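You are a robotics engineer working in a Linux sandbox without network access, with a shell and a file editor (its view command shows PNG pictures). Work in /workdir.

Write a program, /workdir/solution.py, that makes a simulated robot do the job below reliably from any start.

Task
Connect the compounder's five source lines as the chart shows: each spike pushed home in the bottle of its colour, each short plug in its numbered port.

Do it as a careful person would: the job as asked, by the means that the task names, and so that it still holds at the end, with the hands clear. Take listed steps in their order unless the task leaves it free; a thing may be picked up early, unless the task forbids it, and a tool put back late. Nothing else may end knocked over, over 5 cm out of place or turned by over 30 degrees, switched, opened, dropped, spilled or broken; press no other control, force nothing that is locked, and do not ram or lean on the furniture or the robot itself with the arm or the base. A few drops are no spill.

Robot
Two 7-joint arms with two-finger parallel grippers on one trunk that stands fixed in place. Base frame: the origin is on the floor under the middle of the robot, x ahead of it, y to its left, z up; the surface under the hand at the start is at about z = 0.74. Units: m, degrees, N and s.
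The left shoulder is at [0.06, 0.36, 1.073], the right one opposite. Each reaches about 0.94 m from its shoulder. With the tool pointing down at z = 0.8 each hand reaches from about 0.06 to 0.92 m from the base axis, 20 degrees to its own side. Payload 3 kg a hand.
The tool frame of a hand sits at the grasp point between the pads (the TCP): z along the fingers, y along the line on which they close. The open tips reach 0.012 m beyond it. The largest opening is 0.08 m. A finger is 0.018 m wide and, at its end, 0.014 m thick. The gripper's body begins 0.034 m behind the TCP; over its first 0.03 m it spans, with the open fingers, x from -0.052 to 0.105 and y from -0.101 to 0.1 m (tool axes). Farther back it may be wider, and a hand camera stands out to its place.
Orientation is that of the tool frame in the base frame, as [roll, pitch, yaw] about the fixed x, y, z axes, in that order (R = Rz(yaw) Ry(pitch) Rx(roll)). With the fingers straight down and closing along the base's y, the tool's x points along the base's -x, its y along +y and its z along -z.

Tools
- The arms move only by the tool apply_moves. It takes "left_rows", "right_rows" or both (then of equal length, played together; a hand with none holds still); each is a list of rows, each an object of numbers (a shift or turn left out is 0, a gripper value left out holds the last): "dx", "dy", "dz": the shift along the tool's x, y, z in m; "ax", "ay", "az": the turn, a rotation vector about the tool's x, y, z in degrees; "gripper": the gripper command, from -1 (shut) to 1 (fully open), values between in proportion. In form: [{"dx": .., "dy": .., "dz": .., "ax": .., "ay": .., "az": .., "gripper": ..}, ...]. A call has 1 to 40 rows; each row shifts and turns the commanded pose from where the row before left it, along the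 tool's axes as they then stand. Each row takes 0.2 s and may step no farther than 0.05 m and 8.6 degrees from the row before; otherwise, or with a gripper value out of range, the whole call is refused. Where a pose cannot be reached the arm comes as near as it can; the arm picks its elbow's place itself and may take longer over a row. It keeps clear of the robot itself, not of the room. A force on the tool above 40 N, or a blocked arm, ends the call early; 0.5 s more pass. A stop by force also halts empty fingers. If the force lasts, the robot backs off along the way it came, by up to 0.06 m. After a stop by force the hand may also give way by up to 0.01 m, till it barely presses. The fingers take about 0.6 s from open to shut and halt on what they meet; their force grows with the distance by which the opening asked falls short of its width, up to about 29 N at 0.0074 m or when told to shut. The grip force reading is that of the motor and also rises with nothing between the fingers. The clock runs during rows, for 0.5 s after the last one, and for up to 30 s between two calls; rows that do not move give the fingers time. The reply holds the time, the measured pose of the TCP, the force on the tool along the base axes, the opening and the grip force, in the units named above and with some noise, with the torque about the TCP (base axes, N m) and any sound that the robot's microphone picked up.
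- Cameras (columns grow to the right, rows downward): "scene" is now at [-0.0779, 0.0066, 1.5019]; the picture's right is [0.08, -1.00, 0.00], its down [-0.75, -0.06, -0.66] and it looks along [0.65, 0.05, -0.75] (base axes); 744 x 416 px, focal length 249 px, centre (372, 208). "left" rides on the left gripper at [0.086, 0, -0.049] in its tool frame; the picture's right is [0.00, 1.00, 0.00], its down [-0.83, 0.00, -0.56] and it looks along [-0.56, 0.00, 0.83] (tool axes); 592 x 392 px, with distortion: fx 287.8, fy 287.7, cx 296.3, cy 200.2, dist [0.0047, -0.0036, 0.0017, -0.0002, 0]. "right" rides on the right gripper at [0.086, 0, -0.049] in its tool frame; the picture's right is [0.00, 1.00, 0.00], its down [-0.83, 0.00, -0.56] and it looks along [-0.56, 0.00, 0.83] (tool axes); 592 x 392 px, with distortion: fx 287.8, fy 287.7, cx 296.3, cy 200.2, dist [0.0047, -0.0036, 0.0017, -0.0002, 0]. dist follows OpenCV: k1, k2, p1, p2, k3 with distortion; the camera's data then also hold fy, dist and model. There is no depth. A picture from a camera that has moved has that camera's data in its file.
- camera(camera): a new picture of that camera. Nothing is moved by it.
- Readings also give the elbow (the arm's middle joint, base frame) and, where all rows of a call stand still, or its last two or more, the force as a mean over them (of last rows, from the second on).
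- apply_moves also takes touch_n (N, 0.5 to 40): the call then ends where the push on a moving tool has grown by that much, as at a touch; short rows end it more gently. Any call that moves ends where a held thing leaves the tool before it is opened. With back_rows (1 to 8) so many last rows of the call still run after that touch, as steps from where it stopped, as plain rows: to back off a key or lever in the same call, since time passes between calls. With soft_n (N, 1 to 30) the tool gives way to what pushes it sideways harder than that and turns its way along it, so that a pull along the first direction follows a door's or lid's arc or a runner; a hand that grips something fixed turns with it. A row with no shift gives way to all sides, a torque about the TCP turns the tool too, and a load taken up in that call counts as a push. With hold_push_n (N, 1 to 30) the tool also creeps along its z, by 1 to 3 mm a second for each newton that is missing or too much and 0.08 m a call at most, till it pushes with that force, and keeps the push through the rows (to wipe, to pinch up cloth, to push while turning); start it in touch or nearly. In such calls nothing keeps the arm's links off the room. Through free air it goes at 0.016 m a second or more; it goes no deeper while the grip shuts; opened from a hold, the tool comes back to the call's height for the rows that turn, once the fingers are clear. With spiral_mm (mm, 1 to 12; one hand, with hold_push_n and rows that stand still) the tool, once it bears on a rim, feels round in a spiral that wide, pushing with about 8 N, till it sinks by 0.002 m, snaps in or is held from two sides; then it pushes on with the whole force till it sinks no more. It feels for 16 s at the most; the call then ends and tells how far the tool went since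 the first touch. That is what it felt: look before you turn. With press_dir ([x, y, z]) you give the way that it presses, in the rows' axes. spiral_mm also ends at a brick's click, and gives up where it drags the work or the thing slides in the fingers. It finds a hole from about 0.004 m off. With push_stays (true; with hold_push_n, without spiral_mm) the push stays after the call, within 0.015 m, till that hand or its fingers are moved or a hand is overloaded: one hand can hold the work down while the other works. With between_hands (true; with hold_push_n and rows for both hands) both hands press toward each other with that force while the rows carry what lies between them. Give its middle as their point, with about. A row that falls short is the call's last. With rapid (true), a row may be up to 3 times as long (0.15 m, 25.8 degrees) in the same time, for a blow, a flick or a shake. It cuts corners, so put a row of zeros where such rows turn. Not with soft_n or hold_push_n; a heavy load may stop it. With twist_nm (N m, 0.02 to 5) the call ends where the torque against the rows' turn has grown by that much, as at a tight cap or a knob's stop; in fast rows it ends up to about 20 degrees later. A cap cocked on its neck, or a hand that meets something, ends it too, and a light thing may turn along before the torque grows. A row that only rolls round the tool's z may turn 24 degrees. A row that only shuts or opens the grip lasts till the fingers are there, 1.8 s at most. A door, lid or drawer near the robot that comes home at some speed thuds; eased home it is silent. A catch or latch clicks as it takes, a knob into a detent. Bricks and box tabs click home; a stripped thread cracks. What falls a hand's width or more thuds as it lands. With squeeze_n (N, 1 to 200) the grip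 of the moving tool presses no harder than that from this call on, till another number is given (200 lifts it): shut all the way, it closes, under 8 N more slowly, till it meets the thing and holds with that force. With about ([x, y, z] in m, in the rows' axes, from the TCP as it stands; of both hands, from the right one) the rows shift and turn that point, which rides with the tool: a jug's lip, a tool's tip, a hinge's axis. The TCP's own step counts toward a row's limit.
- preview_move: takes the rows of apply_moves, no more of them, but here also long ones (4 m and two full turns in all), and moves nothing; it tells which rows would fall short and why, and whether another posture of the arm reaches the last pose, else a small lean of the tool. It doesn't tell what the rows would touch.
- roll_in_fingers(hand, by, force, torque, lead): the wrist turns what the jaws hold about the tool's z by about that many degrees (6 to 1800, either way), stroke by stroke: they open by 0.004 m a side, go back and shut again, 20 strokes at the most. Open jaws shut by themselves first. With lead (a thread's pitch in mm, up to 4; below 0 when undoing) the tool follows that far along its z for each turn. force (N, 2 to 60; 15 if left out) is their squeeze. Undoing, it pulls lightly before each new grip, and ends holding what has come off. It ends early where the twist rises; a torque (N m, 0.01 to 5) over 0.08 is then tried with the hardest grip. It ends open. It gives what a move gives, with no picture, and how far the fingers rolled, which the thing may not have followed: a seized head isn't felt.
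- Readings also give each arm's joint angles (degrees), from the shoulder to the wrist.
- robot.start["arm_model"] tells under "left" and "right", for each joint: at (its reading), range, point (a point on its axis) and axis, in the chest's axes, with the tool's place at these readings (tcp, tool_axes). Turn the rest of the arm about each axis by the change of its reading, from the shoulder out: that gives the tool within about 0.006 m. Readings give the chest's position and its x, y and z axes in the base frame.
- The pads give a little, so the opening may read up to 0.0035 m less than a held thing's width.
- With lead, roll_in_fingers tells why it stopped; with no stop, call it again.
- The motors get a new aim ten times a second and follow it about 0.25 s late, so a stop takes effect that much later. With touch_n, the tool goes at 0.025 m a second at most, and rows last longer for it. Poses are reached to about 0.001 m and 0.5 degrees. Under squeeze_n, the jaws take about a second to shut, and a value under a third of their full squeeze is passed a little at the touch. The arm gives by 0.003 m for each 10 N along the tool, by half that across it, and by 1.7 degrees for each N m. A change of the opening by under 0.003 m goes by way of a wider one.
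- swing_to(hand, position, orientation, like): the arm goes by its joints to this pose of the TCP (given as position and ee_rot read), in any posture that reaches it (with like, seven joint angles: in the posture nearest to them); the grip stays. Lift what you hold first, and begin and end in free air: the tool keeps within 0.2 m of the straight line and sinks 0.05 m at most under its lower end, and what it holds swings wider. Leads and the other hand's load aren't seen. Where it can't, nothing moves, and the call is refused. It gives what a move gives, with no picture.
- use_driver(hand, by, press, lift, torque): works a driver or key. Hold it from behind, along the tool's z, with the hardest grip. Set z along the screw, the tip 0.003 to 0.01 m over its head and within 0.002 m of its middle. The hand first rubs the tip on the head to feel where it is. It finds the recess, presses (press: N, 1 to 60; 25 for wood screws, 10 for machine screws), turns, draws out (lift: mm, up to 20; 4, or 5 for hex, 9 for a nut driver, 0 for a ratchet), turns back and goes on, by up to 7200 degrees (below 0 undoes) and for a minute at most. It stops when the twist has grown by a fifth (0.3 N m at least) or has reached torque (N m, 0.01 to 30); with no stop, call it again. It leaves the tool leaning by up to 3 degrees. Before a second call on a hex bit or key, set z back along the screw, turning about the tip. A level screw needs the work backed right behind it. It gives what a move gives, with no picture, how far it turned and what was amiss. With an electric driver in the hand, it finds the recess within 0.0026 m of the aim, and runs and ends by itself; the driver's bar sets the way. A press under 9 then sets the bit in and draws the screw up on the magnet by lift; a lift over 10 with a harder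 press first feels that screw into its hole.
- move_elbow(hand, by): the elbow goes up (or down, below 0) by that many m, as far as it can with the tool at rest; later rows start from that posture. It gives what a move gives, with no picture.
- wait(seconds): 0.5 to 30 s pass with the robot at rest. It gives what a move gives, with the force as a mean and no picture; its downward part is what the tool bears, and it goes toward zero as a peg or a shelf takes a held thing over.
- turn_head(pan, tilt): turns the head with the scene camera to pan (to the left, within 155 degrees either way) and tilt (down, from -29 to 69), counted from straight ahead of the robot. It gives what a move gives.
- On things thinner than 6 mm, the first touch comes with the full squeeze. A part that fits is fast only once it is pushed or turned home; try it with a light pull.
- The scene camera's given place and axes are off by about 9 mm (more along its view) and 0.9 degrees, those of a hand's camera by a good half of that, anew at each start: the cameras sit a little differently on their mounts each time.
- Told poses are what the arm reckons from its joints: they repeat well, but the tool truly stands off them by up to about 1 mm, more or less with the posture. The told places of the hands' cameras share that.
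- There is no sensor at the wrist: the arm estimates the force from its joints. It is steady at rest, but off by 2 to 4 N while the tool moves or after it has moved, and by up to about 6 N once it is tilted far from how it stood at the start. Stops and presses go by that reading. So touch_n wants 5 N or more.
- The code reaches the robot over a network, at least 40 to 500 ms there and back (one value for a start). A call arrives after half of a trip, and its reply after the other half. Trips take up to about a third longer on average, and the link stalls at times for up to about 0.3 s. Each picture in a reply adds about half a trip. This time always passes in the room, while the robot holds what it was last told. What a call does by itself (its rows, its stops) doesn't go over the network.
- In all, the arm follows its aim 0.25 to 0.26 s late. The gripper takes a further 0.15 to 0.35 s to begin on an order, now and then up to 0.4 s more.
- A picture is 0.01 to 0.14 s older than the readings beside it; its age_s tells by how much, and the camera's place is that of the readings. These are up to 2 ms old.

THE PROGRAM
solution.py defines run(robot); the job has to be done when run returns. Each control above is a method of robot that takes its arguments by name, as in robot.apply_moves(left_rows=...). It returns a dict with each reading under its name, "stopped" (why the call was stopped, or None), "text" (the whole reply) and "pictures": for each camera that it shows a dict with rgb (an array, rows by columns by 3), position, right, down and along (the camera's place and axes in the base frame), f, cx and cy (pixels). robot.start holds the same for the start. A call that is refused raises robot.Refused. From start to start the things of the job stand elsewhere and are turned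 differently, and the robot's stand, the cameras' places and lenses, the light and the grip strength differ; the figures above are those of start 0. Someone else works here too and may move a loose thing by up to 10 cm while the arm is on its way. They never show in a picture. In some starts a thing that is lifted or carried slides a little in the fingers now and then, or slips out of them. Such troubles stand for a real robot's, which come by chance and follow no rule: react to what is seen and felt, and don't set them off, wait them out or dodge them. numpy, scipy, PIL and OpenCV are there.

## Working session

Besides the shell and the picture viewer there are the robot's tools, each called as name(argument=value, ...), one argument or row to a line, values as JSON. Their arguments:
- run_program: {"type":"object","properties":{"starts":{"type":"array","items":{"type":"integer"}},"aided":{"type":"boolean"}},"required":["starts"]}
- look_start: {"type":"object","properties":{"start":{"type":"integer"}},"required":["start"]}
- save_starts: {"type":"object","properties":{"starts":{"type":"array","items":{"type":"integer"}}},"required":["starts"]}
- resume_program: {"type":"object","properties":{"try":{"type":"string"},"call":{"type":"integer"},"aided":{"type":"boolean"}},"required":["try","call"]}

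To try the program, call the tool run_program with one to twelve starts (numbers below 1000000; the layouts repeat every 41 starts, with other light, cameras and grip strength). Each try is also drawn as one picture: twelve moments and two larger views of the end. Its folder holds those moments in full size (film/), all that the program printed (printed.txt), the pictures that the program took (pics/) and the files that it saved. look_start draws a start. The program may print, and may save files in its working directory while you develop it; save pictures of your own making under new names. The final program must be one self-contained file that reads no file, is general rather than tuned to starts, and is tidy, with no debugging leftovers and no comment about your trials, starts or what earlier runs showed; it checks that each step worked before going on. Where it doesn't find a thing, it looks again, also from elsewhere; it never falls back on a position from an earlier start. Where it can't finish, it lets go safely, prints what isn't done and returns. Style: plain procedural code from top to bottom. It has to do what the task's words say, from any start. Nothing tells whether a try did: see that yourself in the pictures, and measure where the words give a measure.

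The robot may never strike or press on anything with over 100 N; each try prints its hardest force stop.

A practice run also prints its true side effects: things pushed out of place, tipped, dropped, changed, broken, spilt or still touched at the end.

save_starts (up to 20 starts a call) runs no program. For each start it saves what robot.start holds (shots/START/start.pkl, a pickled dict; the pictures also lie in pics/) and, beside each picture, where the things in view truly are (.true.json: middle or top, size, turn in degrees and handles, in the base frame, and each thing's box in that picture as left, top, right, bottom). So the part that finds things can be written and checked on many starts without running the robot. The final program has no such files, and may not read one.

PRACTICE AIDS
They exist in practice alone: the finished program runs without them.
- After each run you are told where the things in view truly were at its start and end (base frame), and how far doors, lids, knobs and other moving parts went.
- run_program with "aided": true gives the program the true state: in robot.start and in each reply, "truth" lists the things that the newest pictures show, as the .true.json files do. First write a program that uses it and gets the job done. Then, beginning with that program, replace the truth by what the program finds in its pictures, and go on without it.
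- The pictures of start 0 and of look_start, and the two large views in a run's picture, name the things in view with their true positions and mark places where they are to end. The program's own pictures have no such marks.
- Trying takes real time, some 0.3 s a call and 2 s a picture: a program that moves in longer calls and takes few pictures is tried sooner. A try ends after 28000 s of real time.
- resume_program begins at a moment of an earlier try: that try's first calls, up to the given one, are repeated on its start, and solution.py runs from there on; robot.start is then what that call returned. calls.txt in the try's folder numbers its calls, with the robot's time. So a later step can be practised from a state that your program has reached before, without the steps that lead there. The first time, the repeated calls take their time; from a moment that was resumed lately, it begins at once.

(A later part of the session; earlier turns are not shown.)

```bash
cd /workdir && wc -l src/*.py dev/dbg.py && cat src/a_base.py src/b_arm.py
```

```text
  138 src/a_base.py
  227 src/b_arm.py
  284 src/c_unit.py
  193 src/d_map.py
  302 src/e_plan.py
  277 src/f_work.py
  112 src/z_main.py
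  103 dev/dbg.py
 1636 total
"""Connect the compounder's five source lines as its chart shows.

The program finds the compounder, reads the chart and the bottle caps, and
calibrates both hand cameras on the ports. It seats all plugs first, laying
each spike end out on the free table, and then seats the spikes.
"""
import warnings

import cv2
import numpy as np
from scipy import ndimage
from scipy.optimize import least_squares, minimize
from scipy.sparse.csgraph import dijkstra, minimum_spanning_tree
from scipy.spatial import cKDTree
from scipy.spatial.distance import cdist
from scipy.spatial.transform import Rotation

HANDS = ("left", "right")
SIDE = {"left": 1, "right": -1}
UP = np.array([0.0, 0.0, 1.0])
TABLE = 0.74
FINGERTIP = 0.012           # how far the tips reach beyond the TCP

# Heights of the TCP.
GRASP_Z = TABLE + FINGERTIP + 0.002
LOOK_Z = TABLE + 0.125      # for the last look before a grasp
HOVER_Z = TABLE + 0.22      # clears the bottles
TRAVEL_Z = TABLE + 0.32     # clears everything on the table
CARRY_Z = TABLE + 0.48      # a line that is held by its plug hangs free
PORT_VIEW = 0.06            # how far above a port's height the hand stops to look at it

# Joint angles, about, of an arm in front of the compounder with its fingers level and down.
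LEVEL_POSTURE = np.array([60.0, 60.0, -40.0, 95.0, -125.0, 43.0, 0.0])
DOWN_POSTURE = np.array([20.0, 0.0, 10.0, 120.0, 0.0, 50.0, 30.0])

# The compounder, measured from the middle of its front face.
PITCH = 0.057
PORT_Z = TABLE + 0.031
HOUSING_Z = TABLE + 0.062
CAP_Z = TABLE + 0.126
BOTTLE_DEPTH = 0.124
HOUSING_DEPTH = 0.09
UNIT_DEPTH = 0.16
UNIT_HALF_WIDTH = 0.15
SLOTS = np.arange(2, -3, -1) * PITCH        # ports and bottles, from left to right
PRINT_CELL = 0.00075        # of the view of the housing's top

# The lines. A connector's place is the middle of its coloured body.
LINE = 0.5
BODY = 0.027
CHAMFER = 0.0015            # of the body's edges
AXIS_Z = {"plug": TABLE + 0.0065, "spike": TABLE + 0.0075}
WIDTH = {"plug": 0.015, "spike": 0.017}
TIP = {"plug": 0.0215, "spike": 0.0395}     # how far the pin's tip is ahead of the place
HOME = {"plug": 0.0124, "spike": 0.019}     # how far the place is from the face or the cap when home
GRIP_BACK = {"plug": 0.003, "spike": 0.0}   # how far behind the place the fingers hold it
PUSH = {"plug": 18.0, "spike": 22.0}
HUES = {"red": 30.0, "yellow": 75.0, "green": 162.0, "blue": 247.0, "purple": 310.0}

# The map of the table: rows run along x, columns along y.
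CELL = 0.002
MAP_ORIGIN = np.array([0.1, -0.9])
MAP_SHAPE = (500, 900)

state = {}


class Setback(Exception):
    """A step did not work out; the caller tidies up and tries again."""


# ---------------------------------------------------------------- geometry

def toward(yaw):
    """Level unit vector(s) for heading(s) in degrees."""
    angle = np.radians(yaw)
    return np.stack([np.cos(angle), np.sin(angle), np.zeros_like(angle)], -1)


def bearing(vector):
    return np.degrees(np.arctan2(vector[..., 1], vector[..., 0]))


def at_height(point, z):
    return np.asarray(point) * [1.0, 1.0, 0.0] + np.asarray(z)[..., None] * UP


def level_distance(first, second):
    return np.linalg.norm((first - second)[..., :2], axis=-1)


def angle_between(first, second):
    return np.abs((first - second + 180.0) % 360.0 - 180.0)


def tool(yaw, tilt=0.0):
    """Tool axes with the fingers down, leaning by tilt toward yaw, and the camera trailing."""
    angles = np.stack(np.broadcast_arrays(yaw, 180.0 - np.asarray(tilt)), -1)
    return Rotation.from_euler("ZY", angles, degrees=True).as_matrix()


def level_tool(yaw):
    """Tool axes with the fingers level toward yaw and the camera on top."""
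    return tool(yaw + 180.0, -90.0)


def in_base(frame, ahead, left, z):
    """Point(s) so far ahead and to the left of a frame on the table, which is (x, y, yaw)."""
    x, y, yaw = frame
    cos, sin = np.cos(np.radians(yaw)), np.sin(np.radians(yaw))
    return np.stack(np.broadcast_arrays(x + ahead * cos - left * sin, y + ahead * sin + left * cos, z), -1)


def in_frame(frame, points):
    """How far points lie ahead and to the left of a frame on the table."""
    x, y, yaw = frame
    cos, sin = np.cos(np.radians(yaw)), np.sin(np.radians(yaw))
    dx, dy = points[..., 0] - x, points[..., 1] - y
    return dx * cos + dy * sin, dy * cos - dx * sin


def frames(points, yaws):
    """A column of frames, to be used with a row of offsets or points."""
    return points[:, :1], points[:, 1:2], yaws[:, None]


def on_unit(depth, side, z):
    """Point(s) so far behind the compounder's face and to the left of its middle."""
    return in_base(state["unit"], depth, side, z)


def port_of(colour, before=0.0):
    return on_unit(-before, SLOTS[state["chart"].index(colour)], PORT_Z)


def cap_of(colour):
    return on_unit(BOTTLE_DEPTH, SLOTS[state["bottles"].index(colour)], CAP_Z)


# ---------------------------------------------------------------- arm model

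def forward(hand, angles):
    """TCP, tool axes, joint points and joint axes for each row of joint angles."""
    model = state["model"][hand]
    turn = np.tile(state["chest_axes"], (len(angles), 1, 1))
    shift = np.tile(state["chest"], (len(angles), 1))
    points, axes = [], []
    for i in range(7):
        axis, point = np.array(model["axis"][i]), np.array(model["point"][i])
        points.append(turn @ point + shift)
        axes.append(turn @ axis)
        joint = Rotation.from_rotvec(np.outer(angles[:, i] - model["at"][i], axis), degrees=True).as_matrix()
        shift = shift + np.einsum("nij,nj->ni", turn, point - joint @ point)
        turn = turn @ joint
    return (turn @ np.array(model["tcp"]) + shift, turn @ np.array(model["tool_axes"]).T,
            np.stack(points, 1), np.stack(axes, 1))


def inverse(hand, position, orientation, seeds):
    """Joint angles near each seed, and their room to the joint limits (below 0: no solution)."""
    low, high = np.array(state["model"][hand]["range"]).T
    angles = np.clip(np.atleast_2d(seeds).astype(float), low, high)
    for _ in range(25):
        tcp, axes, points, joint_axes = forward(hand, angles)
        twist = Rotation.from_matrix(orientation @ axes.transpose(0, 2, 1)).as_rotvec()
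        error = np.hstack([position - tcp, 0.3 * twist])
        jacobian = np.concatenate([np.cross(joint_axes, tcp[:, None] - points), 0.3 * joint_axes], 2)
        damped = jacobian.transpose(0, 2, 1) @ jacobian + 1e-4 * np.eye(6)
        change = (jacobian @ np.linalg.solve(damped, error[..., None]))[..., 0]
        change *= np.minimum(1.0, 0.4 / (np.abs(change).max(1, keepdims=True) + 1e-9))
        angles = np.clip(angles + np.degrees(change), low, high)
    solved = (np.linalg.norm(error, axis=1) < 5e-4) & (points[:, 3, 2] > TABLE + 0.28)
    return angles, np.where(solved, np.minimum(angles - low, high - angles).min(1), -1.0)


def shoulder(hand):
    return state["chest"] + [0.06, 0.36 * SIDE[hand], 0.0]


def shoulder_bearing(hand, position):
    return bearing(position - shoulder(hand))


def wrist_turn(hand, position, yaw):
    """Reading of the last joint, about, for a hand that points down with this heading."""
    turn = SIDE[hand] * (yaw - shoulder_bearing(hand, position))
    return (turn + 225.0) % 360.0 - 225.0


def downward_posture(hand, positions, yaws, tilt=0.0):
    """Elbow-up joint angles for downward poses, and their room to the joint limits."""
    positions = np.atleast_2d(positions)
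    yaws = np.broadcast_to(yaws, len(positions))
    seeds = np.tile([0.0, 20.0, 0.0, 100.0, 0.0, 55.0, 0.0], (len(positions), 1))
    seeds[:, 0] = -SIDE[hand] * shoulder_bearing(hand, positions)
    seeds[:, 6] = wrist_turn(hand, positions, yaws)
    return inverse(hand, positions, tool(yaws, tilt), seeds)


def within_reach(hand, positions, yaws, spare=0.0, spare_turn=0.0):
    """Whether a hand that points down reaches poses with its joints well inside their ranges, and so much to spare."""
    stretch = np.hypot(level_distance(positions, shoulder(hand)) - 0.088, positions[..., 2] + 0.207 - shoulder(hand)[2])
    return (np.abs(stretch - 0.494) < 0.222 - spare) & (np.abs(wrist_turn(hand, positions, yaws) + 45.0) < 154.0 - spare_turn)


# ---------------------------------------------------------------- moving

def keep(reply):
    """Note a reply's readings and sounds."""
    state["reading"] = reply
    state["sounds"] += [line for line in reply["text"].splitlines() if line.startswith("heard")]
    return reply


def heard(word, since):
    return any(word in line for line in state["sounds"][since:])


def pose(hand):
    reading = state["reading"]
    return (np.array(reading[hand + "_position"]),
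            Rotation.from_euler("xyz", reading[hand + "_ee_rot"], degrees=True).as_matrix())


def heading(hand):
    """The way in which a connector points that a downward hand holds."""
    return bearing(pose(hand)[1][:, 1]) - 90.0


def opening(hand):
    return state["reading"][hand + "_opening"]


def joints(hand):
    return np.array(state["reading"][hand + "_joint angles"])


def send(hand, rows, **options):
    return keep(state["robot"].apply_moves(**{hand + "_rows": rows}, **options))


def gripper_value(width):
    return float(np.clip(width / 0.04 - 1.0, -1.0, 1.0))


def grip(hand, width):
    """Open or close the fingers. True if nothing stopped the hand."""
    return not send(hand, [{"gripper": gripper_value(width)}])["stopped"]


def follow(hand, positions, orientations, width=None, **options):
    """Go through these poses, a row each. True if nothing stopped the hand."""
    position, orientation = pose(hand)
    rows = []
    for next_position, next_orientation in zip(positions, orientations):
        shift = orientation.T @ (next_position - position)
        turn = Rotation.from_matrix(orientation.T @ next_orientation).as_rotvec(degrees=True)
        rows.append(dict(zip(("dx", "dy", "dz", "ax", "ay", "az"), map(float, (*shift, *turn)))))
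        position, orientation = next_position, next_orientation
    if width is not None:
        rows[0]["gripper"] = gripper_value(width)
    return not any(send(hand, rows[i:i + 40], **options)["stopped"] for i in range(0, len(rows), 40))


def slide(hand, goal, orientation=None, step=0.02, width=None, **options):
    """Go straight to a pose by the shortest turn. True if nothing stopped the hand."""
    position, now = pose(hand)
    turn = np.zeros(3) if orientation is None else Rotation.from_matrix(now.T @ orientation).as_rotvec()
    count = int(max(np.linalg.norm(goal - position) / step, np.degrees(np.linalg.norm(turn)) / 7.0)) + 1
    shares = np.arange(1, count + 1)[:, None] / count
    return follow(hand, position + shares * (goal - position),
                  now @ Rotation.from_rotvec(shares * turn).as_matrix(), width, **options)


def check_arrival(hand, unstopped, goal, tolerance=0.012):
    if not unstopped:
        raise Setback(f"the {hand} hand was stopped on its way")
    if np.linalg.norm(pose(hand)[0] - goal) > tolerance:
        raise Setback(f"the {hand} hand fell short of its goal")


def move(hand, goal, orientation=None, step=0.02, width=None):
    check_arrival(hand, slide(hand, goal, orientation, step, width), goal)


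def travel(hand, points, yaws, tilt=0.0, step=0.045, ramp=1, width=None):
    """Take a downward hand through points with these headings, turning the way that the wrist has room for.

    The speed builds up and dies down over ramp rows, which keeps a hanging line from swinging.
    """
    position, now = pose(hand)
    yaw_now = heading(hand)
    tilt_now = np.degrees(np.arctan2(now[:, 2] @ toward(yaw_now), -now[2, 2]))
    roll = Rotation.from_matrix(tool(yaw_now, tilt_now).T @ now).as_rotvec()
    path = np.vstack([position, points])
    expected = (SIDE[hand] * np.diff(np.r_[joints(hand)[6], wrist_turn(hand, path[1:], yaws)])
                + np.diff(shoulder_bearing(hand, path)))
    swings = expected + (np.diff(np.r_[yaw_now, yaws]) - expected + 180.0) % 360.0 - 180.0
    lean = np.hypot(tilt - tilt_now, np.degrees(np.linalg.norm(roll))) / len(swings)
    rows = np.maximum(np.linalg.norm(np.diff(path, axis=0), axis=1) / step, np.hypot(swings, lean) / 7.0) + 1e-6
    count = int(rows.sum()) + 1
    shares = np.cumsum(np.convolve(np.ones(count), np.ones(ramp))) / (count * ramp)
    marks = np.r_[0.0, np.cumsum(rows)] / rows.sum()
    x, y, z, swing, share = (np.interp(shares, marks, values) for values in
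                             (*path.T, np.r_[0.0, np.cumsum(swings)], np.linspace(0.0, 1.0, len(path))))
    orientations = (tool(yaw_now + swing, tilt_now + share * (tilt - tilt_now))
                    @ Rotation.from_rotvec(np.outer(1.0 - share, roll)).as_matrix())
    check_arrival(hand, follow(hand, np.stack([x, y, z], 1), orientations, width), path[-1])


def fly(hand, goal, yaw, **options):
    travel(hand, goal[None], np.array([yaw]), **options)


def rise(hand, z, step=0.04):
    """Go straight up to a height, as far as the arm reaches."""
    position = pose(hand)[0]
    if position[2] < z - 0.005:
        slide(hand, at_height(position, z), step=step)


def change_posture(hand, goal, orientation, angles, stages=1):
    """Swing the arm to a pose in the given posture; more stages keep the TCP nearer the straight line."""
    start, start_angles = pose(hand)[0], joints(hand)
    for share in np.arange(1, stages + 1) / stages:
        position = start + share * (goal - start)
        like = start_angles + share * (angles - start_angles)
        axes = orientation if share == 1 else forward(hand, like[None])[1][0]
        like = inverse(hand, position, axes, like)[0][0]
        with warnings.catch_warnings():
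            warnings.simplefilter("ignore")         # a level hand is a gimbal lock of these angles
            euler = Rotation.from_matrix(axes).as_euler("xyz", degrees=True)
        reply = keep(state["robot"].swing_to(hand=hand, position=position.tolist(),
                                             orientation=euler.tolist(), like=like.tolist()))
        check_arrival(hand, not reply["stopped"], position)


def elbow_drift(hand):
    """How far the upper arm has rolled; it wanders as the rows go by."""
    return abs(joints(hand)[2])


def lift_elbow(hand, stages=2):
    """Bring the elbow back above a hand that points down, if it has wandered."""
    if elbow_drift(hand) > 30.0:
        position, yaw = pose(hand)[0], heading(hand)
        change_posture(hand, position, tool(yaw), downward_posture(hand, position, yaw)[0][0], stages)


def park(hand):
    """Put a hand out of the way at its own side."""
    place = np.array([0.44, 0.74 * SIDE[hand], TRAVEL_Z + 0.04])
    if np.linalg.norm(pose(hand)[0] - place) > 0.02:
        rise(hand, TRAVEL_Z)
        fly(hand, place, 30.0 * SIDE[hand])
    lift_elbow(hand, stages=1)


def use(hand):
    """Go on with this hand: park the other, and take the compounder to be where this one measured it."""
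    park(HANDS[hand == "left"])
    if elbow_drift(hand) > 60.0:
        park(hand)
    state["hand"] = hand
    state["unit"] = state["units"].get(hand, state["unit"])
```

```bash
cd /workdir && cat src/c_unit.py dev/dbg.py dev/build.sh
```

```text
# ---------------------------------------------------------------- pictures

def take(camera):
    """A new picture, with its colours balanced on its greys."""
    shot = dict(keep(state["robot"].camera(camera=camera))["pictures"][camera], camera=camera)
    return balanced(shot)


def balanced(shot):
    image = np.asarray(shot["rgb"], np.float32)
    pixels = image[::4, ::4].reshape(-1, 3)
    pixels = pixels[pixels.mean(1) > 40.0]
    grey = np.median(pixels, 0)
    for _ in range(2):
        scaled = pixels / grey
        tint = np.ptp(scaled, axis=1) / scaled.mean(1)
        grey = np.median(pixels[tint <= np.median(tint)], 0)
    return dict(shot, image=image / grey)


def camera_pose(shot, mount=None):
    """Place and axes (right, down, along as columns) of the camera, corrected for how it sits on its mount."""
    mount = state["mount"][shot["camera"]] if mount is None else mount
    axes = np.array([shot["right"], shot["down"], shot["along"]]).T
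    return np.array(shot["position"]) + axes @ mount[:3], axes @ Rotation.from_rotvec(mount[3:]).as_matrix()


def project(shot, points, mount=None):
    """Pixels (column, row) of points in the base frame."""
    place, axes = camera_pose(shot, mount)
    local = (points - place) @ axes
    depth = np.maximum(local[..., 2], 1e-3)
    x, y = np.clip(local[..., 0] / depth, -3.0, 3.0), np.clip(local[..., 1] / depth, -3.0, 3.0)
    k1, k2, p1, p2, k3 = shot.get("dist", [0.0] * 5)
    r2 = np.minimum(x * x + y * y, 2.0)
    gain = 1.0 + r2 * (k1 + r2 * (k2 + r2 * k3))
    return np.stack([shot["f"] * (x * gain + 2 * p1 * x * y + p2 * (r2 + 2 * x * x)) + shot["cx"],
                     shot.get("fy", shot["f"]) * (y * gain + p1 * (r2 + 2 * y * y) + 2 * p2 * x * y) + shot["cy"]], -1)


def sample(image, pixels, outside=0.0):
    """Values of an image at an array of pixels (rows by columns by 2)."""
    return cv2.remap(image, pixels.astype(np.float32), None, cv2.INTER_LINEAR,
                     borderMode=cv2.BORDER_CONSTANT, borderValue=(outside,) * 4)


def chroma(image):
    """Strength and hue (degrees) of the colour of each pixel."""
    red, green, blue = np.moveaxis(image, -1, 0)
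    light = image.mean(-1) + 0.15
    a, b = (red - green) * 0.866 / light, ((red + green) / 2 - blue) / light
    return np.hypot(a, b), np.degrees(np.arctan2(b, a))


def colour_maps(image, narrower_than=None):
    """For each colour of the lines, how strongly each pixel has it; on request only in narrow things."""
    strength, hue = chroma(image)
    if narrower_than:
        strength = cv2.morphologyEx(strength, cv2.MORPH_TOPHAT, np.ones((narrower_than,) * 2, np.uint8))
    nearest = np.argmin([angle_between(hue, own) for own in HUES.values()], 0)
    return {colour: np.where(nearest == i, strength, 0.0).astype(np.float32) for i, colour in enumerate(HUES)}


# ---------------------------------------------------------------- compounder and chart

def search_unit(shot, xs, ys, yaws):
    """The pose on this grid where a picture looks most like the compounder, and how much."""
    light = np.log(cv2.GaussianBlur(shot["image"].mean(2), (0, 0), 0.8) + 0.05)
    strength = cv2.GaussianBlur(chroma(shot["image"])[0], (0, 0), 1.5)
    gaps = np.array([-2.45, -1.5, -0.5, 0.5, 1.5, 2.45]) * PITCH
    x, y = (grid.reshape(-1, 1) for grid in np.meshgrid(xs, ys))
    best = (-np.inf, None)
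    for yaw in yaws:
        def at(image, depth, side, z):
            return sample(image, project(shot, in_base((x, y, yaw), depth, side, z)), -1.0)
        face = np.maximum(at(light, 0.0, gaps, PORT_Z - 0.016), at(light, 0.0, gaps, PORT_Z + 0.016))
        dark = face.mean(1)
        top = at(light, 0.014, gaps, HOUSING_Z) - face
        table = at(light, -0.02, gaps, TABLE) - face
        ends = at(light, 0.0, np.array([-1.0, 1.0]) * (UNIT_HALF_WIDTH + 0.03), PORT_Z - 0.016).min(1) - dark
        rings = (at(light, 0.0, SLOTS + 0.006, PORT_Z) + at(light, 0.0, SLOTS - 0.006, PORT_Z)).mean(1) / 2 - dark
        bottles = np.minimum(at(strength, BOTTLE_DEPTH - 0.014, SLOTS, CAP_Z - 0.006), 0.5).mean(1)
        score = (np.minimum(top, 1.5).mean(1) + np.minimum(top.min(1), 1.0) + np.minimum(table, 1.0).mean(1)
                 + np.minimum(ends, 0.7) + 2.0 * np.minimum(rings, 1.0) + 2.0 * bottles)
        i = score.argmax()
        if score[i] > best[0]:
            best = (score[i], np.array([x[i, 0], y[i, 0], yaw]))
    return best


def find_ports(shot, search):
    """Pixels of the ports whose bright rings show within search of their places, by their number in the row."""
    cell, rim = 0.00025, 0.0115

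    def grid(half):
        steps = np.arange(-round(half / cell), round(half / cell) + 1) * cell
        return np.meshgrid(steps, steps)
    radius = np.hypot(*grid(rim))
    ring = cv2.GaussianBlur(((radius > 0.0027) & (radius < 0.01)).astype(np.float32), (0, 0), 2.5)
    across, up = grid(rim + search)
    found = {}
    for number, side in enumerate(SLOTS):
        patch = sample(shot["image"].mean(2), project(shot, on_unit(0.0, side + across, PORT_Z + up)))
        match = cv2.matchTemplate(patch, ring, cv2.TM_CCOEFF_NORMED)
        _, score, _, (i, j) = cv2.minMaxLoc(match)
        if score > 0.75 and 0 < min(i, j) and max(i, j) < len(match) - 1:
            found[number] = project(shot, on_unit(0.0, side + i * cell - search, PORT_Z + j * cell - search))
    return found


def colour_at(shot, colour, points):
    """How strongly a picture shows a colour at an array of points (rows by columns by 3)."""
    return colour_maps(sample(shot["image"], project(shot, points)))[colour]


def shows_seated(shot, colour, kind):
    """Whether a picture from the front shows a connector's body where it is when home."""
    if kind == "plug":
        axis = port_of(colour, np.array([0.003, 0.005, 0.007]))
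    else:
        axis = cap_of(colour) + np.array([[0.013], [0.017], [0.021]]) * UP
    across = np.array([[-0.005], [0.0], [0.005]]) * toward(state["unit"][2] + 90.0)
    return colour_at(shot, colour, axis[:, None] + across).mean() > 0.12


def shows_face(shot):
    """Whether a picture shows the compounder's face where it is thought to be, by a port or a seated plug."""
    plugs = [end for end in state["seated"] if end[1] == "plug"]
    return bool(find_ports(shot, 0.004)) or any(shows_seated(shot, *end) for end in plugs)


def depth_in_hand(shot, colour, kind):
    """How far beyond the TCP a held connector's axis lies, by the front edge of its body; it may have slid."""
    position, orientation = pose(shot["camera"])
    depth, across = np.meshgrid(np.arange(0.002, 0.02, 0.00025), [-0.002, 0.0, 0.002])
    edge = np.broadcast_arrays(CHAMFER - GRIP_BACK[kind] - BODY / 2, across, CHAMFER + depth + TABLE - AXIS_Z[kind])
    strength = colour_at(shot, colour, position + np.stack(edge, -1) @ orientation.T).mean(0)
    coloured = strength > max(0.06, 0.3 * strength.max())
    if not coloured.any():
        raise Setback(f"the {colour} {kind} does not show in the fingers")
    return depth[0, coloured.argmax()]


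def look_at(hand, target, distance, yaw, tilt, width=None):
    """Point a hand's camera at a target from that distance and take a picture."""
    offset, along = state["lens"][hand]
    fly(hand, target - tool(yaw, tilt) @ (distance * along + offset), yaw, tilt=tilt, width=width)
    return take(hand)


def read_chart(shot):
    """Colours of the chart's rows from the top down, which is from port 1 on; None if they aren't clear."""
    cell = 0.002
    x, y, _ = on_unit(0.22, 0.0, 0.0)
    side, z = np.meshgrid(np.arange(0.3, -0.3, -cell), np.arange(TABLE + 0.4, TABLE + 0.04, -cell))
    maps = colour_maps(sample(shot["image"], project(shot, in_base((x, y, 0.0), 0.0, side, z))))
    labels = {}
    for colour, strength in maps.items():
        block = cv2.GaussianBlur(cv2.blur(np.clip(strength - 0.1, 0.0, 0.3), (55, 13)), (0, 0), 1.5)
        if block.max() < 0.07:
            return None
        labels[colour] = np.array(np.unravel_index(block.argmax(), block.shape)) * cell
    order = sorted(labels, key=lambda colour: labels[colour][0])
    down, across = np.diff([labels[colour] for colour in order], axis=0).T
    stacked = down.min() > 0.6 * down.max() > 0.008 and np.abs(across).max() < 0.03
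    return order if stacked else None


def find_unit_and_chart():
    """Roughly place the compounder and read the chart, with the head or else with a hand's camera."""
    def views():
        yield take("scene")
        for pan in (0.0, 12.0, -12.0):
            keep(state["robot"].turn_head(pan=pan, tilt=45.0))
            yield take("scene")
        for hand in HANDS:
            yield look_at(hand, np.array([0.75, 0.05 * SIDE[hand], CAP_Z]), 0.45, 0.0, 20.0)
            park(hand)
    for shot in views():
        score, state["unit"] = search_unit(shot, np.arange(0.4, 0.85, 0.006), np.arange(-0.35, 0.35, 0.006),
                                           np.arange(-32.0, 33.0, 4.0))
        chart = read_chart(shot) if score > 4.3 else None
        if chart:
            return chart
    raise Setback("the compounder and its chart were not found")


def place_unit(shot):
    """Update the compounder's rough pose from a hand's picture. False if it doesn't show there."""
    unit = state["unit"]
    for span, steps, angle in ((0.1, 67, 6.0), (0.004, 9, 1.5)):
        shifts = np.linspace(-span, span, steps)
        score, unit = search_unit(shot, unit[0] + shifts, unit[1] + shifts, unit[2] + np.linspace(-angle, angle, 7))
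    if score > 4.0:
        state["unit"] = unit
    return score > 4.0


def fit_mount(hand, sightings):
    """Fit a camera's mount and the compounder's pose to pictures of the ports; gives the misfit in pixels."""
    def misfit(values):
        errors = [project(shot, in_base(values[6:], 0.0, SLOTS[list(pixels)], PORT_Z), values[:6])
                  - list(pixels.values()) for shot, pixels in sightings if pixels]
        return np.concatenate([np.vstack(errors).ravel(), values[:3] / 0.015, values[3:6] / 0.025])
    fit = least_squares(misfit, np.r_[state["mount"][hand], state["unit"]], loss="soft_l1",
                        x_scale=[0.001] * 8 + [0.1])
    state["mount"][hand], state["unit"] = fit.x[:6], fit.x[6:]
    return np.sqrt(np.mean(fit.fun ** 2))


def calibrate(hand):
    """Find how a hand's camera sits, and exactly where the compounder is. Gives the pictures taken."""
    use(hand)
    sightings = []
    views = [(0.0, 5.0, 0.28, 0.0), (-40.0, 10.0, 0.21, 0.0), (0.0, 24.0, 0.18, 0.0), (40.0, 10.0, 0.21, 0.0),
             (0.0, 24.0, 0.2, 0.08), (-25.0, 10.0, 0.24, 0.0), (25.0, 10.0, 0.24, 0.0), (0.0, 15.0, 0.22, 0.0)]
    for turn, tilt, distance, aim_above in views:
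        shot = look_at(hand, on_unit(0.0, 0.0, PORT_Z + aim_above), distance, state["unit"][2] + turn, tilt)
        pixels = find_ports(shot, 0.018) if sightings or place_unit(shot) else {}
        if len(pixels) >= 3:
            sightings.append((shot, pixels))
            fit_mount(hand, sightings)
        if len(sightings) >= 5:
            sightings = [(shot, find_ports(shot, 0.004)) for shot, _ in sightings]
            if sum(len(pixels) for _, pixels in sightings) >= 15 and fit_mount(hand, sightings) < 1.0:
                state["units"][hand] = state["unit"]
                state["print"][hand] = housing_print(sightings[0][0], state["unit"], 0.0)
                return [shot for shot, _ in sightings]
    raise Setback(f"the {hand} camera could not be calibrated on the ports")


def housing_print(shot, unit, margin, cell=PRINT_CELL):
    """The dark print on the housing's top, and a margin round it, as seen from above if the compounder stands so."""
    depth, side = ((np.arange(round((span + 2 * margin) / cell)) + 0.5) * cell - margin for span in (0.075, 0.282))
    patch = sample(shot["image"], project(shot, in_base(unit, depth[:, None] + 0.0045, side - 0.141, HOUSING_Z)))
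    light = cv2.GaussianBlur(patch.max(2), (0, 0), 0.001 / cell)
    paper = cv2.morphologyEx(light, cv2.MORPH_CLOSE, np.ones((round(0.014 / cell) * 2 + 1,) * 2, np.uint8))
    ink = np.clip(1.0 - light / (paper + 0.01) - 0.1, 0.0, 0.5)
    return np.where((paper > 0.9) & (chroma(patch)[0] < 0.15), ink, 0.0).astype(np.float32)


def match_housing(shot, unit, margin, turns, cell):
    """How well the housing's print fits a picture at best, and the pose near unit at which it does."""
    scale = PRINT_CELL / cell
    known = cv2.resize(state["print"][shot["camera"]], None, fx=scale, fy=scale, interpolation=cv2.INTER_AREA)
    best = (0.0, unit)
    for turn in turns:
        turned = unit + [0.0, 0.0, turn]
        patch = housing_print(shot, turned, margin, cell)
        patch[::8, ::8] += 0.02         # keeps the score low where there is no print at all
        _, score, _, (i, j) = cv2.minMaxLoc(cv2.matchTemplate(patch, known, cv2.TM_CCOEFF_NORMED))
        if score > best[0]:
            best = (score, in_base(turned, j * cell - margin, i * cell - margin, turned[2]))
    return best


def find_housing(shot):
    """The compounder's pose by the print on its top; None if a picture doesn't show all of that."""
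    fine = (0.006, np.linspace(-2.0, 2.0, 9), PRINT_CELL)
    score, unit = match_housing(shot, state["unit"], *fine)
    if score < 0.75:
        rough = match_housing(shot, state["unit"], 0.12, np.arange(-30.0, 31.0, 2.5), 0.003)[1]
        score, unit = max((score, unit), match_housing(shot, rough, *fine), key=lambda match: match[0])
    corners = project(shot, in_base(unit, *np.meshgrid([0.01, 0.07], SLOTS[[0, -1]]), HOUSING_Z))
    return unit if score > 0.55 and np.all((corners > 0) & (corners < shot["image"].shape[1::-1])) else None


def front_view(hand, distance=0.3, turn=0.0):
    """A picture that shows the ports, the housing's top and the caps."""
    return look_at(hand, on_unit(0.07, 0.0, HOUSING_Z + 0.02), distance, state["unit"][2] + turn, 10.0)


def read_bottles(shots):
    """Colours of the bottles from left to right, by their caps and labels."""
    side = SLOTS[:, None] + np.tile([-0.006, 0.0, 0.006], 2)
    points = on_unit(BOTTLE_DEPTH - np.repeat([0.013, 0.021], 3), side, CAP_Z - np.repeat([0.005, 0.04], 3))
    votes = sum(np.array([strength.sum(1) for strength in colour_maps(sample(shot["image"], project(shot, points)))
                         .values()]) for shot in shots)
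    bottles = [list(HUES)[i] for i in votes.argmax(0)]
    if len(set(bottles)) < len(HUES):
        raise Setback("the bottles' colours could not be told apart")
    return bottles



# ------------------------------------------------------------ development only
import pickle, time, functools, traceback
np.set_printoptions(precision=4,suppress=True,linewidth=200)
LOG=open('log.txt','w',buffering=1); NSHOT=[0]; NMAP=[0]
def log(*a): print(f"[{state['reading']['t']:.0f}]",*a,file=LOG)
def take(camera):
    r=keep(state['robot'].camera(camera=camera)); shot=dict(r['pictures'][camera],camera=camera); NSHOT[0]+=1
    state['truth']=r.get('truth')
    pickle.dump(dict(shot=shot,truth=r.get('truth'),reading={k:v for k,v in state['reading'].items() if k not in('pictures','truth')},
        unit=state.get('unit'),mount=dict(state['mount']),seated=set(state['seated'])),open(f's{NSHOT[0]:03d}.pkl','wb'))
    log('   shot',NSHOT[0],camera)
    return balanced(shot)
COL=dict(red=(255,0,0),yellow=(255,220,0),green=(0,200,0),blue=(40,90,255),purple=(200,0,255))
def mapview():
    im=np.full(MAP_SHAPE+(3,),150,np.uint8); im[state['marked']]=120; im[state['room']==0]=40; im[~state['on_table']]=(110,80,60)
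    for c in HUES: im[state['coloured'][c]]=np.array(COL[c])//2
    px=lambda p:(int(round((p[1]-MAP_ORIGIN[1])/CELL)),int(round((p[0]-MAP_ORIGIN[0])/CELL)))
    for c,l in state['lines'].items(): im[l['mask']]=COL[c]
    for c,l in state['lines'].items():
        for k,(p,h) in l['ends'].items(): cv2.line(im,px(p),px(p+0.04*toward(h)),(255,255,255) if k=='spike' else (0,0,0),2)
    if ROUTE[0] is not None:
        for p in ROUTE[0]: cv2.circle(im,px(p),1,(0,255,255),-1)
    return im
_read_map=read_map
def read_map():
    _read_map(); cv2.imwrite(f'm{NSHOT[0]:03d}.png',mapview()[::-1,::-1,::-1])
_keep=keep
def keep(reply):
    _keep(reply)
    ex=[l for l in reply['text'].splitlines() if l.startswith('heard')]
    st=(reply["stopped"] or "").replace("; the commanded pose is now the measured one","").replace("stopped in ","")[:90]
    if (st or ex) and "as was asked" not in st and not ("sank" in st and ex): log("   !",st,ex,np.array(reply[state["hand"]+"_position"]),reply[state["hand"]+"_force"])
    return reply
def traced(name,show=False):
    f=globals()[name]
    def g(*a,**k):
        if not show: log(name,*[x for x in a if not callable(x)])
        try: r=f(*a,**k)
        except Exception as e:
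            if not getattr(e,'told',0): log('  FAIL in',name,type(e).__name__,e,pose(state['hand'])[0],joints(state['hand']),opening(state['hand'])); e.told=1
            raise
        if show: log('  ',name,'->',r)
        return r
    globals()[name]=g
for n in ('work_on','shift_line','tidy_up','look_for','leave_bottle','press_afresh','survey_table'): traced(n)
for n in ('cable_route',): traced(n,True)
ROUTE=[None]
_plug_route=plug_route
def plug_route(hand,colour):
    r,y=_plug_route(hand,colour); ROUTE[0]=r; log('   route',r[0],y[0].round(),'spike at',(r[0]-0.02*toward(y[0]))[:2]); return r,y
_seat_plug=seat_plug
def seat_plug(hand,colour):
    _seat_plug(hand,colour); l=state['lines'].get(colour)
    if l and 'spike' in l['ends'] and ROUTE[0] is not None:
        r=ROUTE[0]; y=bearing(r[0]-r[1]); p,h=l['ends']['spike']
        log('   landed',np.round(in_frame((*(r[0]+0.02*toward(y))[:2],y),p),3),round((h-y+180)%360-180),'graspable' if connector_grasp(colour,'spike') else 'NOT graspable')
    else: log('   landed ?')
_push_home=push_home
def push_home(hand,colour,kind,home):
    n=len(state['sounds']); t=state['reading']['t']; _push_home(hand,colour,kind,home); p,o=pose(hand)
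    log('   pushed',colour,kind,((p-home)@o).round(4),state['sounds'][n:],round(state['reading']['t']-t))
_change_posture=change_posture
def change_posture(hand,goal,orientation,angles,stages=1):
    if abs(orientation[2,2])>0.9 and abs(pose(hand)[1][2,2])>0.9: log('   elbow',hand,joints(hand).round(),stages)
    _change_posture(hand,goal,orientation,angles,stages)
_attempt=attempt
def attempt(step,*a):
    ok=_attempt(step,*a)
    if not ok: log('  SETBACK in',getattr(step,'__name__',''),a)
    return ok
_close_on=close_on
def close_on(colour,part,hand,point,yaw,width):
    o=''
    for t in state['truth'] or []:
        if t['name']==f'{colour} line {part}':
            ht=(t['yaw']+90-yaw+90)%180-90+yaw; e=point+GRIP_BACK[part]*toward(yaw)-(np.array(t['centre'])-toward(ht)*(0.004 if part=='plug' else 0.013))
            o=f"err {e@toward(ht)*1e3:.1f} {e@toward(ht+90)*1e3:.1f} {yaw-ht:.0f} z {t['centre'][2]} tilt {t.get('tilt')}"
    log('   grasp',hand,point[:2],round(yaw),round(width,3),o)
    _close_on(colour,part,hand,point,yaw,width); log('   closed',opening(hand),pose(hand)[0][2].round(4))
for n in ('free_line','check_seats'): traced(n)
for n in ('freeing_goal',): traced(n,True)
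_match_housing=match_housing
def match_housing(shot,unit,margin,turns,cell):
    r=_match_housing(shot,unit,margin,turns,cell)
    if cell<0.001: log('   housing %.2f'%r[0],(np.array(in_frame(state['unit'],r[1]))*1e3).round(1),round(r[1][2]-state['unit'][2],1))
    return r
_shows_face=shows_face
def shows_face(shot):
    r=_shows_face(shot)
    if not r: log('   FACE NOT SEEN')
    return r
_shows_seated=shows_seated
def shows_seated(shot,colour,kind):
    r=_shows_seated(shot,colour,kind)
    if not r and pose(shot['camera'])[0][2]>0.9: log('   NOT SEEN seated',colour,kind)
    return r
_depth_in_hand=depth_in_hand
def depth_in_hand(shot,colour,kind):
    r=_depth_in_hand(shot,colour,kind); p,o=pose(shot['camera'])
    log('   depth %.1f'%(r*1e3),[(o.T@(np.array(t['centre'])-p)*1e3).round(1) for t in state['truth'] or [] if t['name']==f'{colour} line {kind}'],opening(shot['camera']))
    return r
cd /workdir; cat src/*.py dev/dbg.py $@ > solution.py; python -m pyflakes solution.py 2>/dev/null | grep -v -e redefinition -e 'imported but'; python -m py_compile solution.py
```

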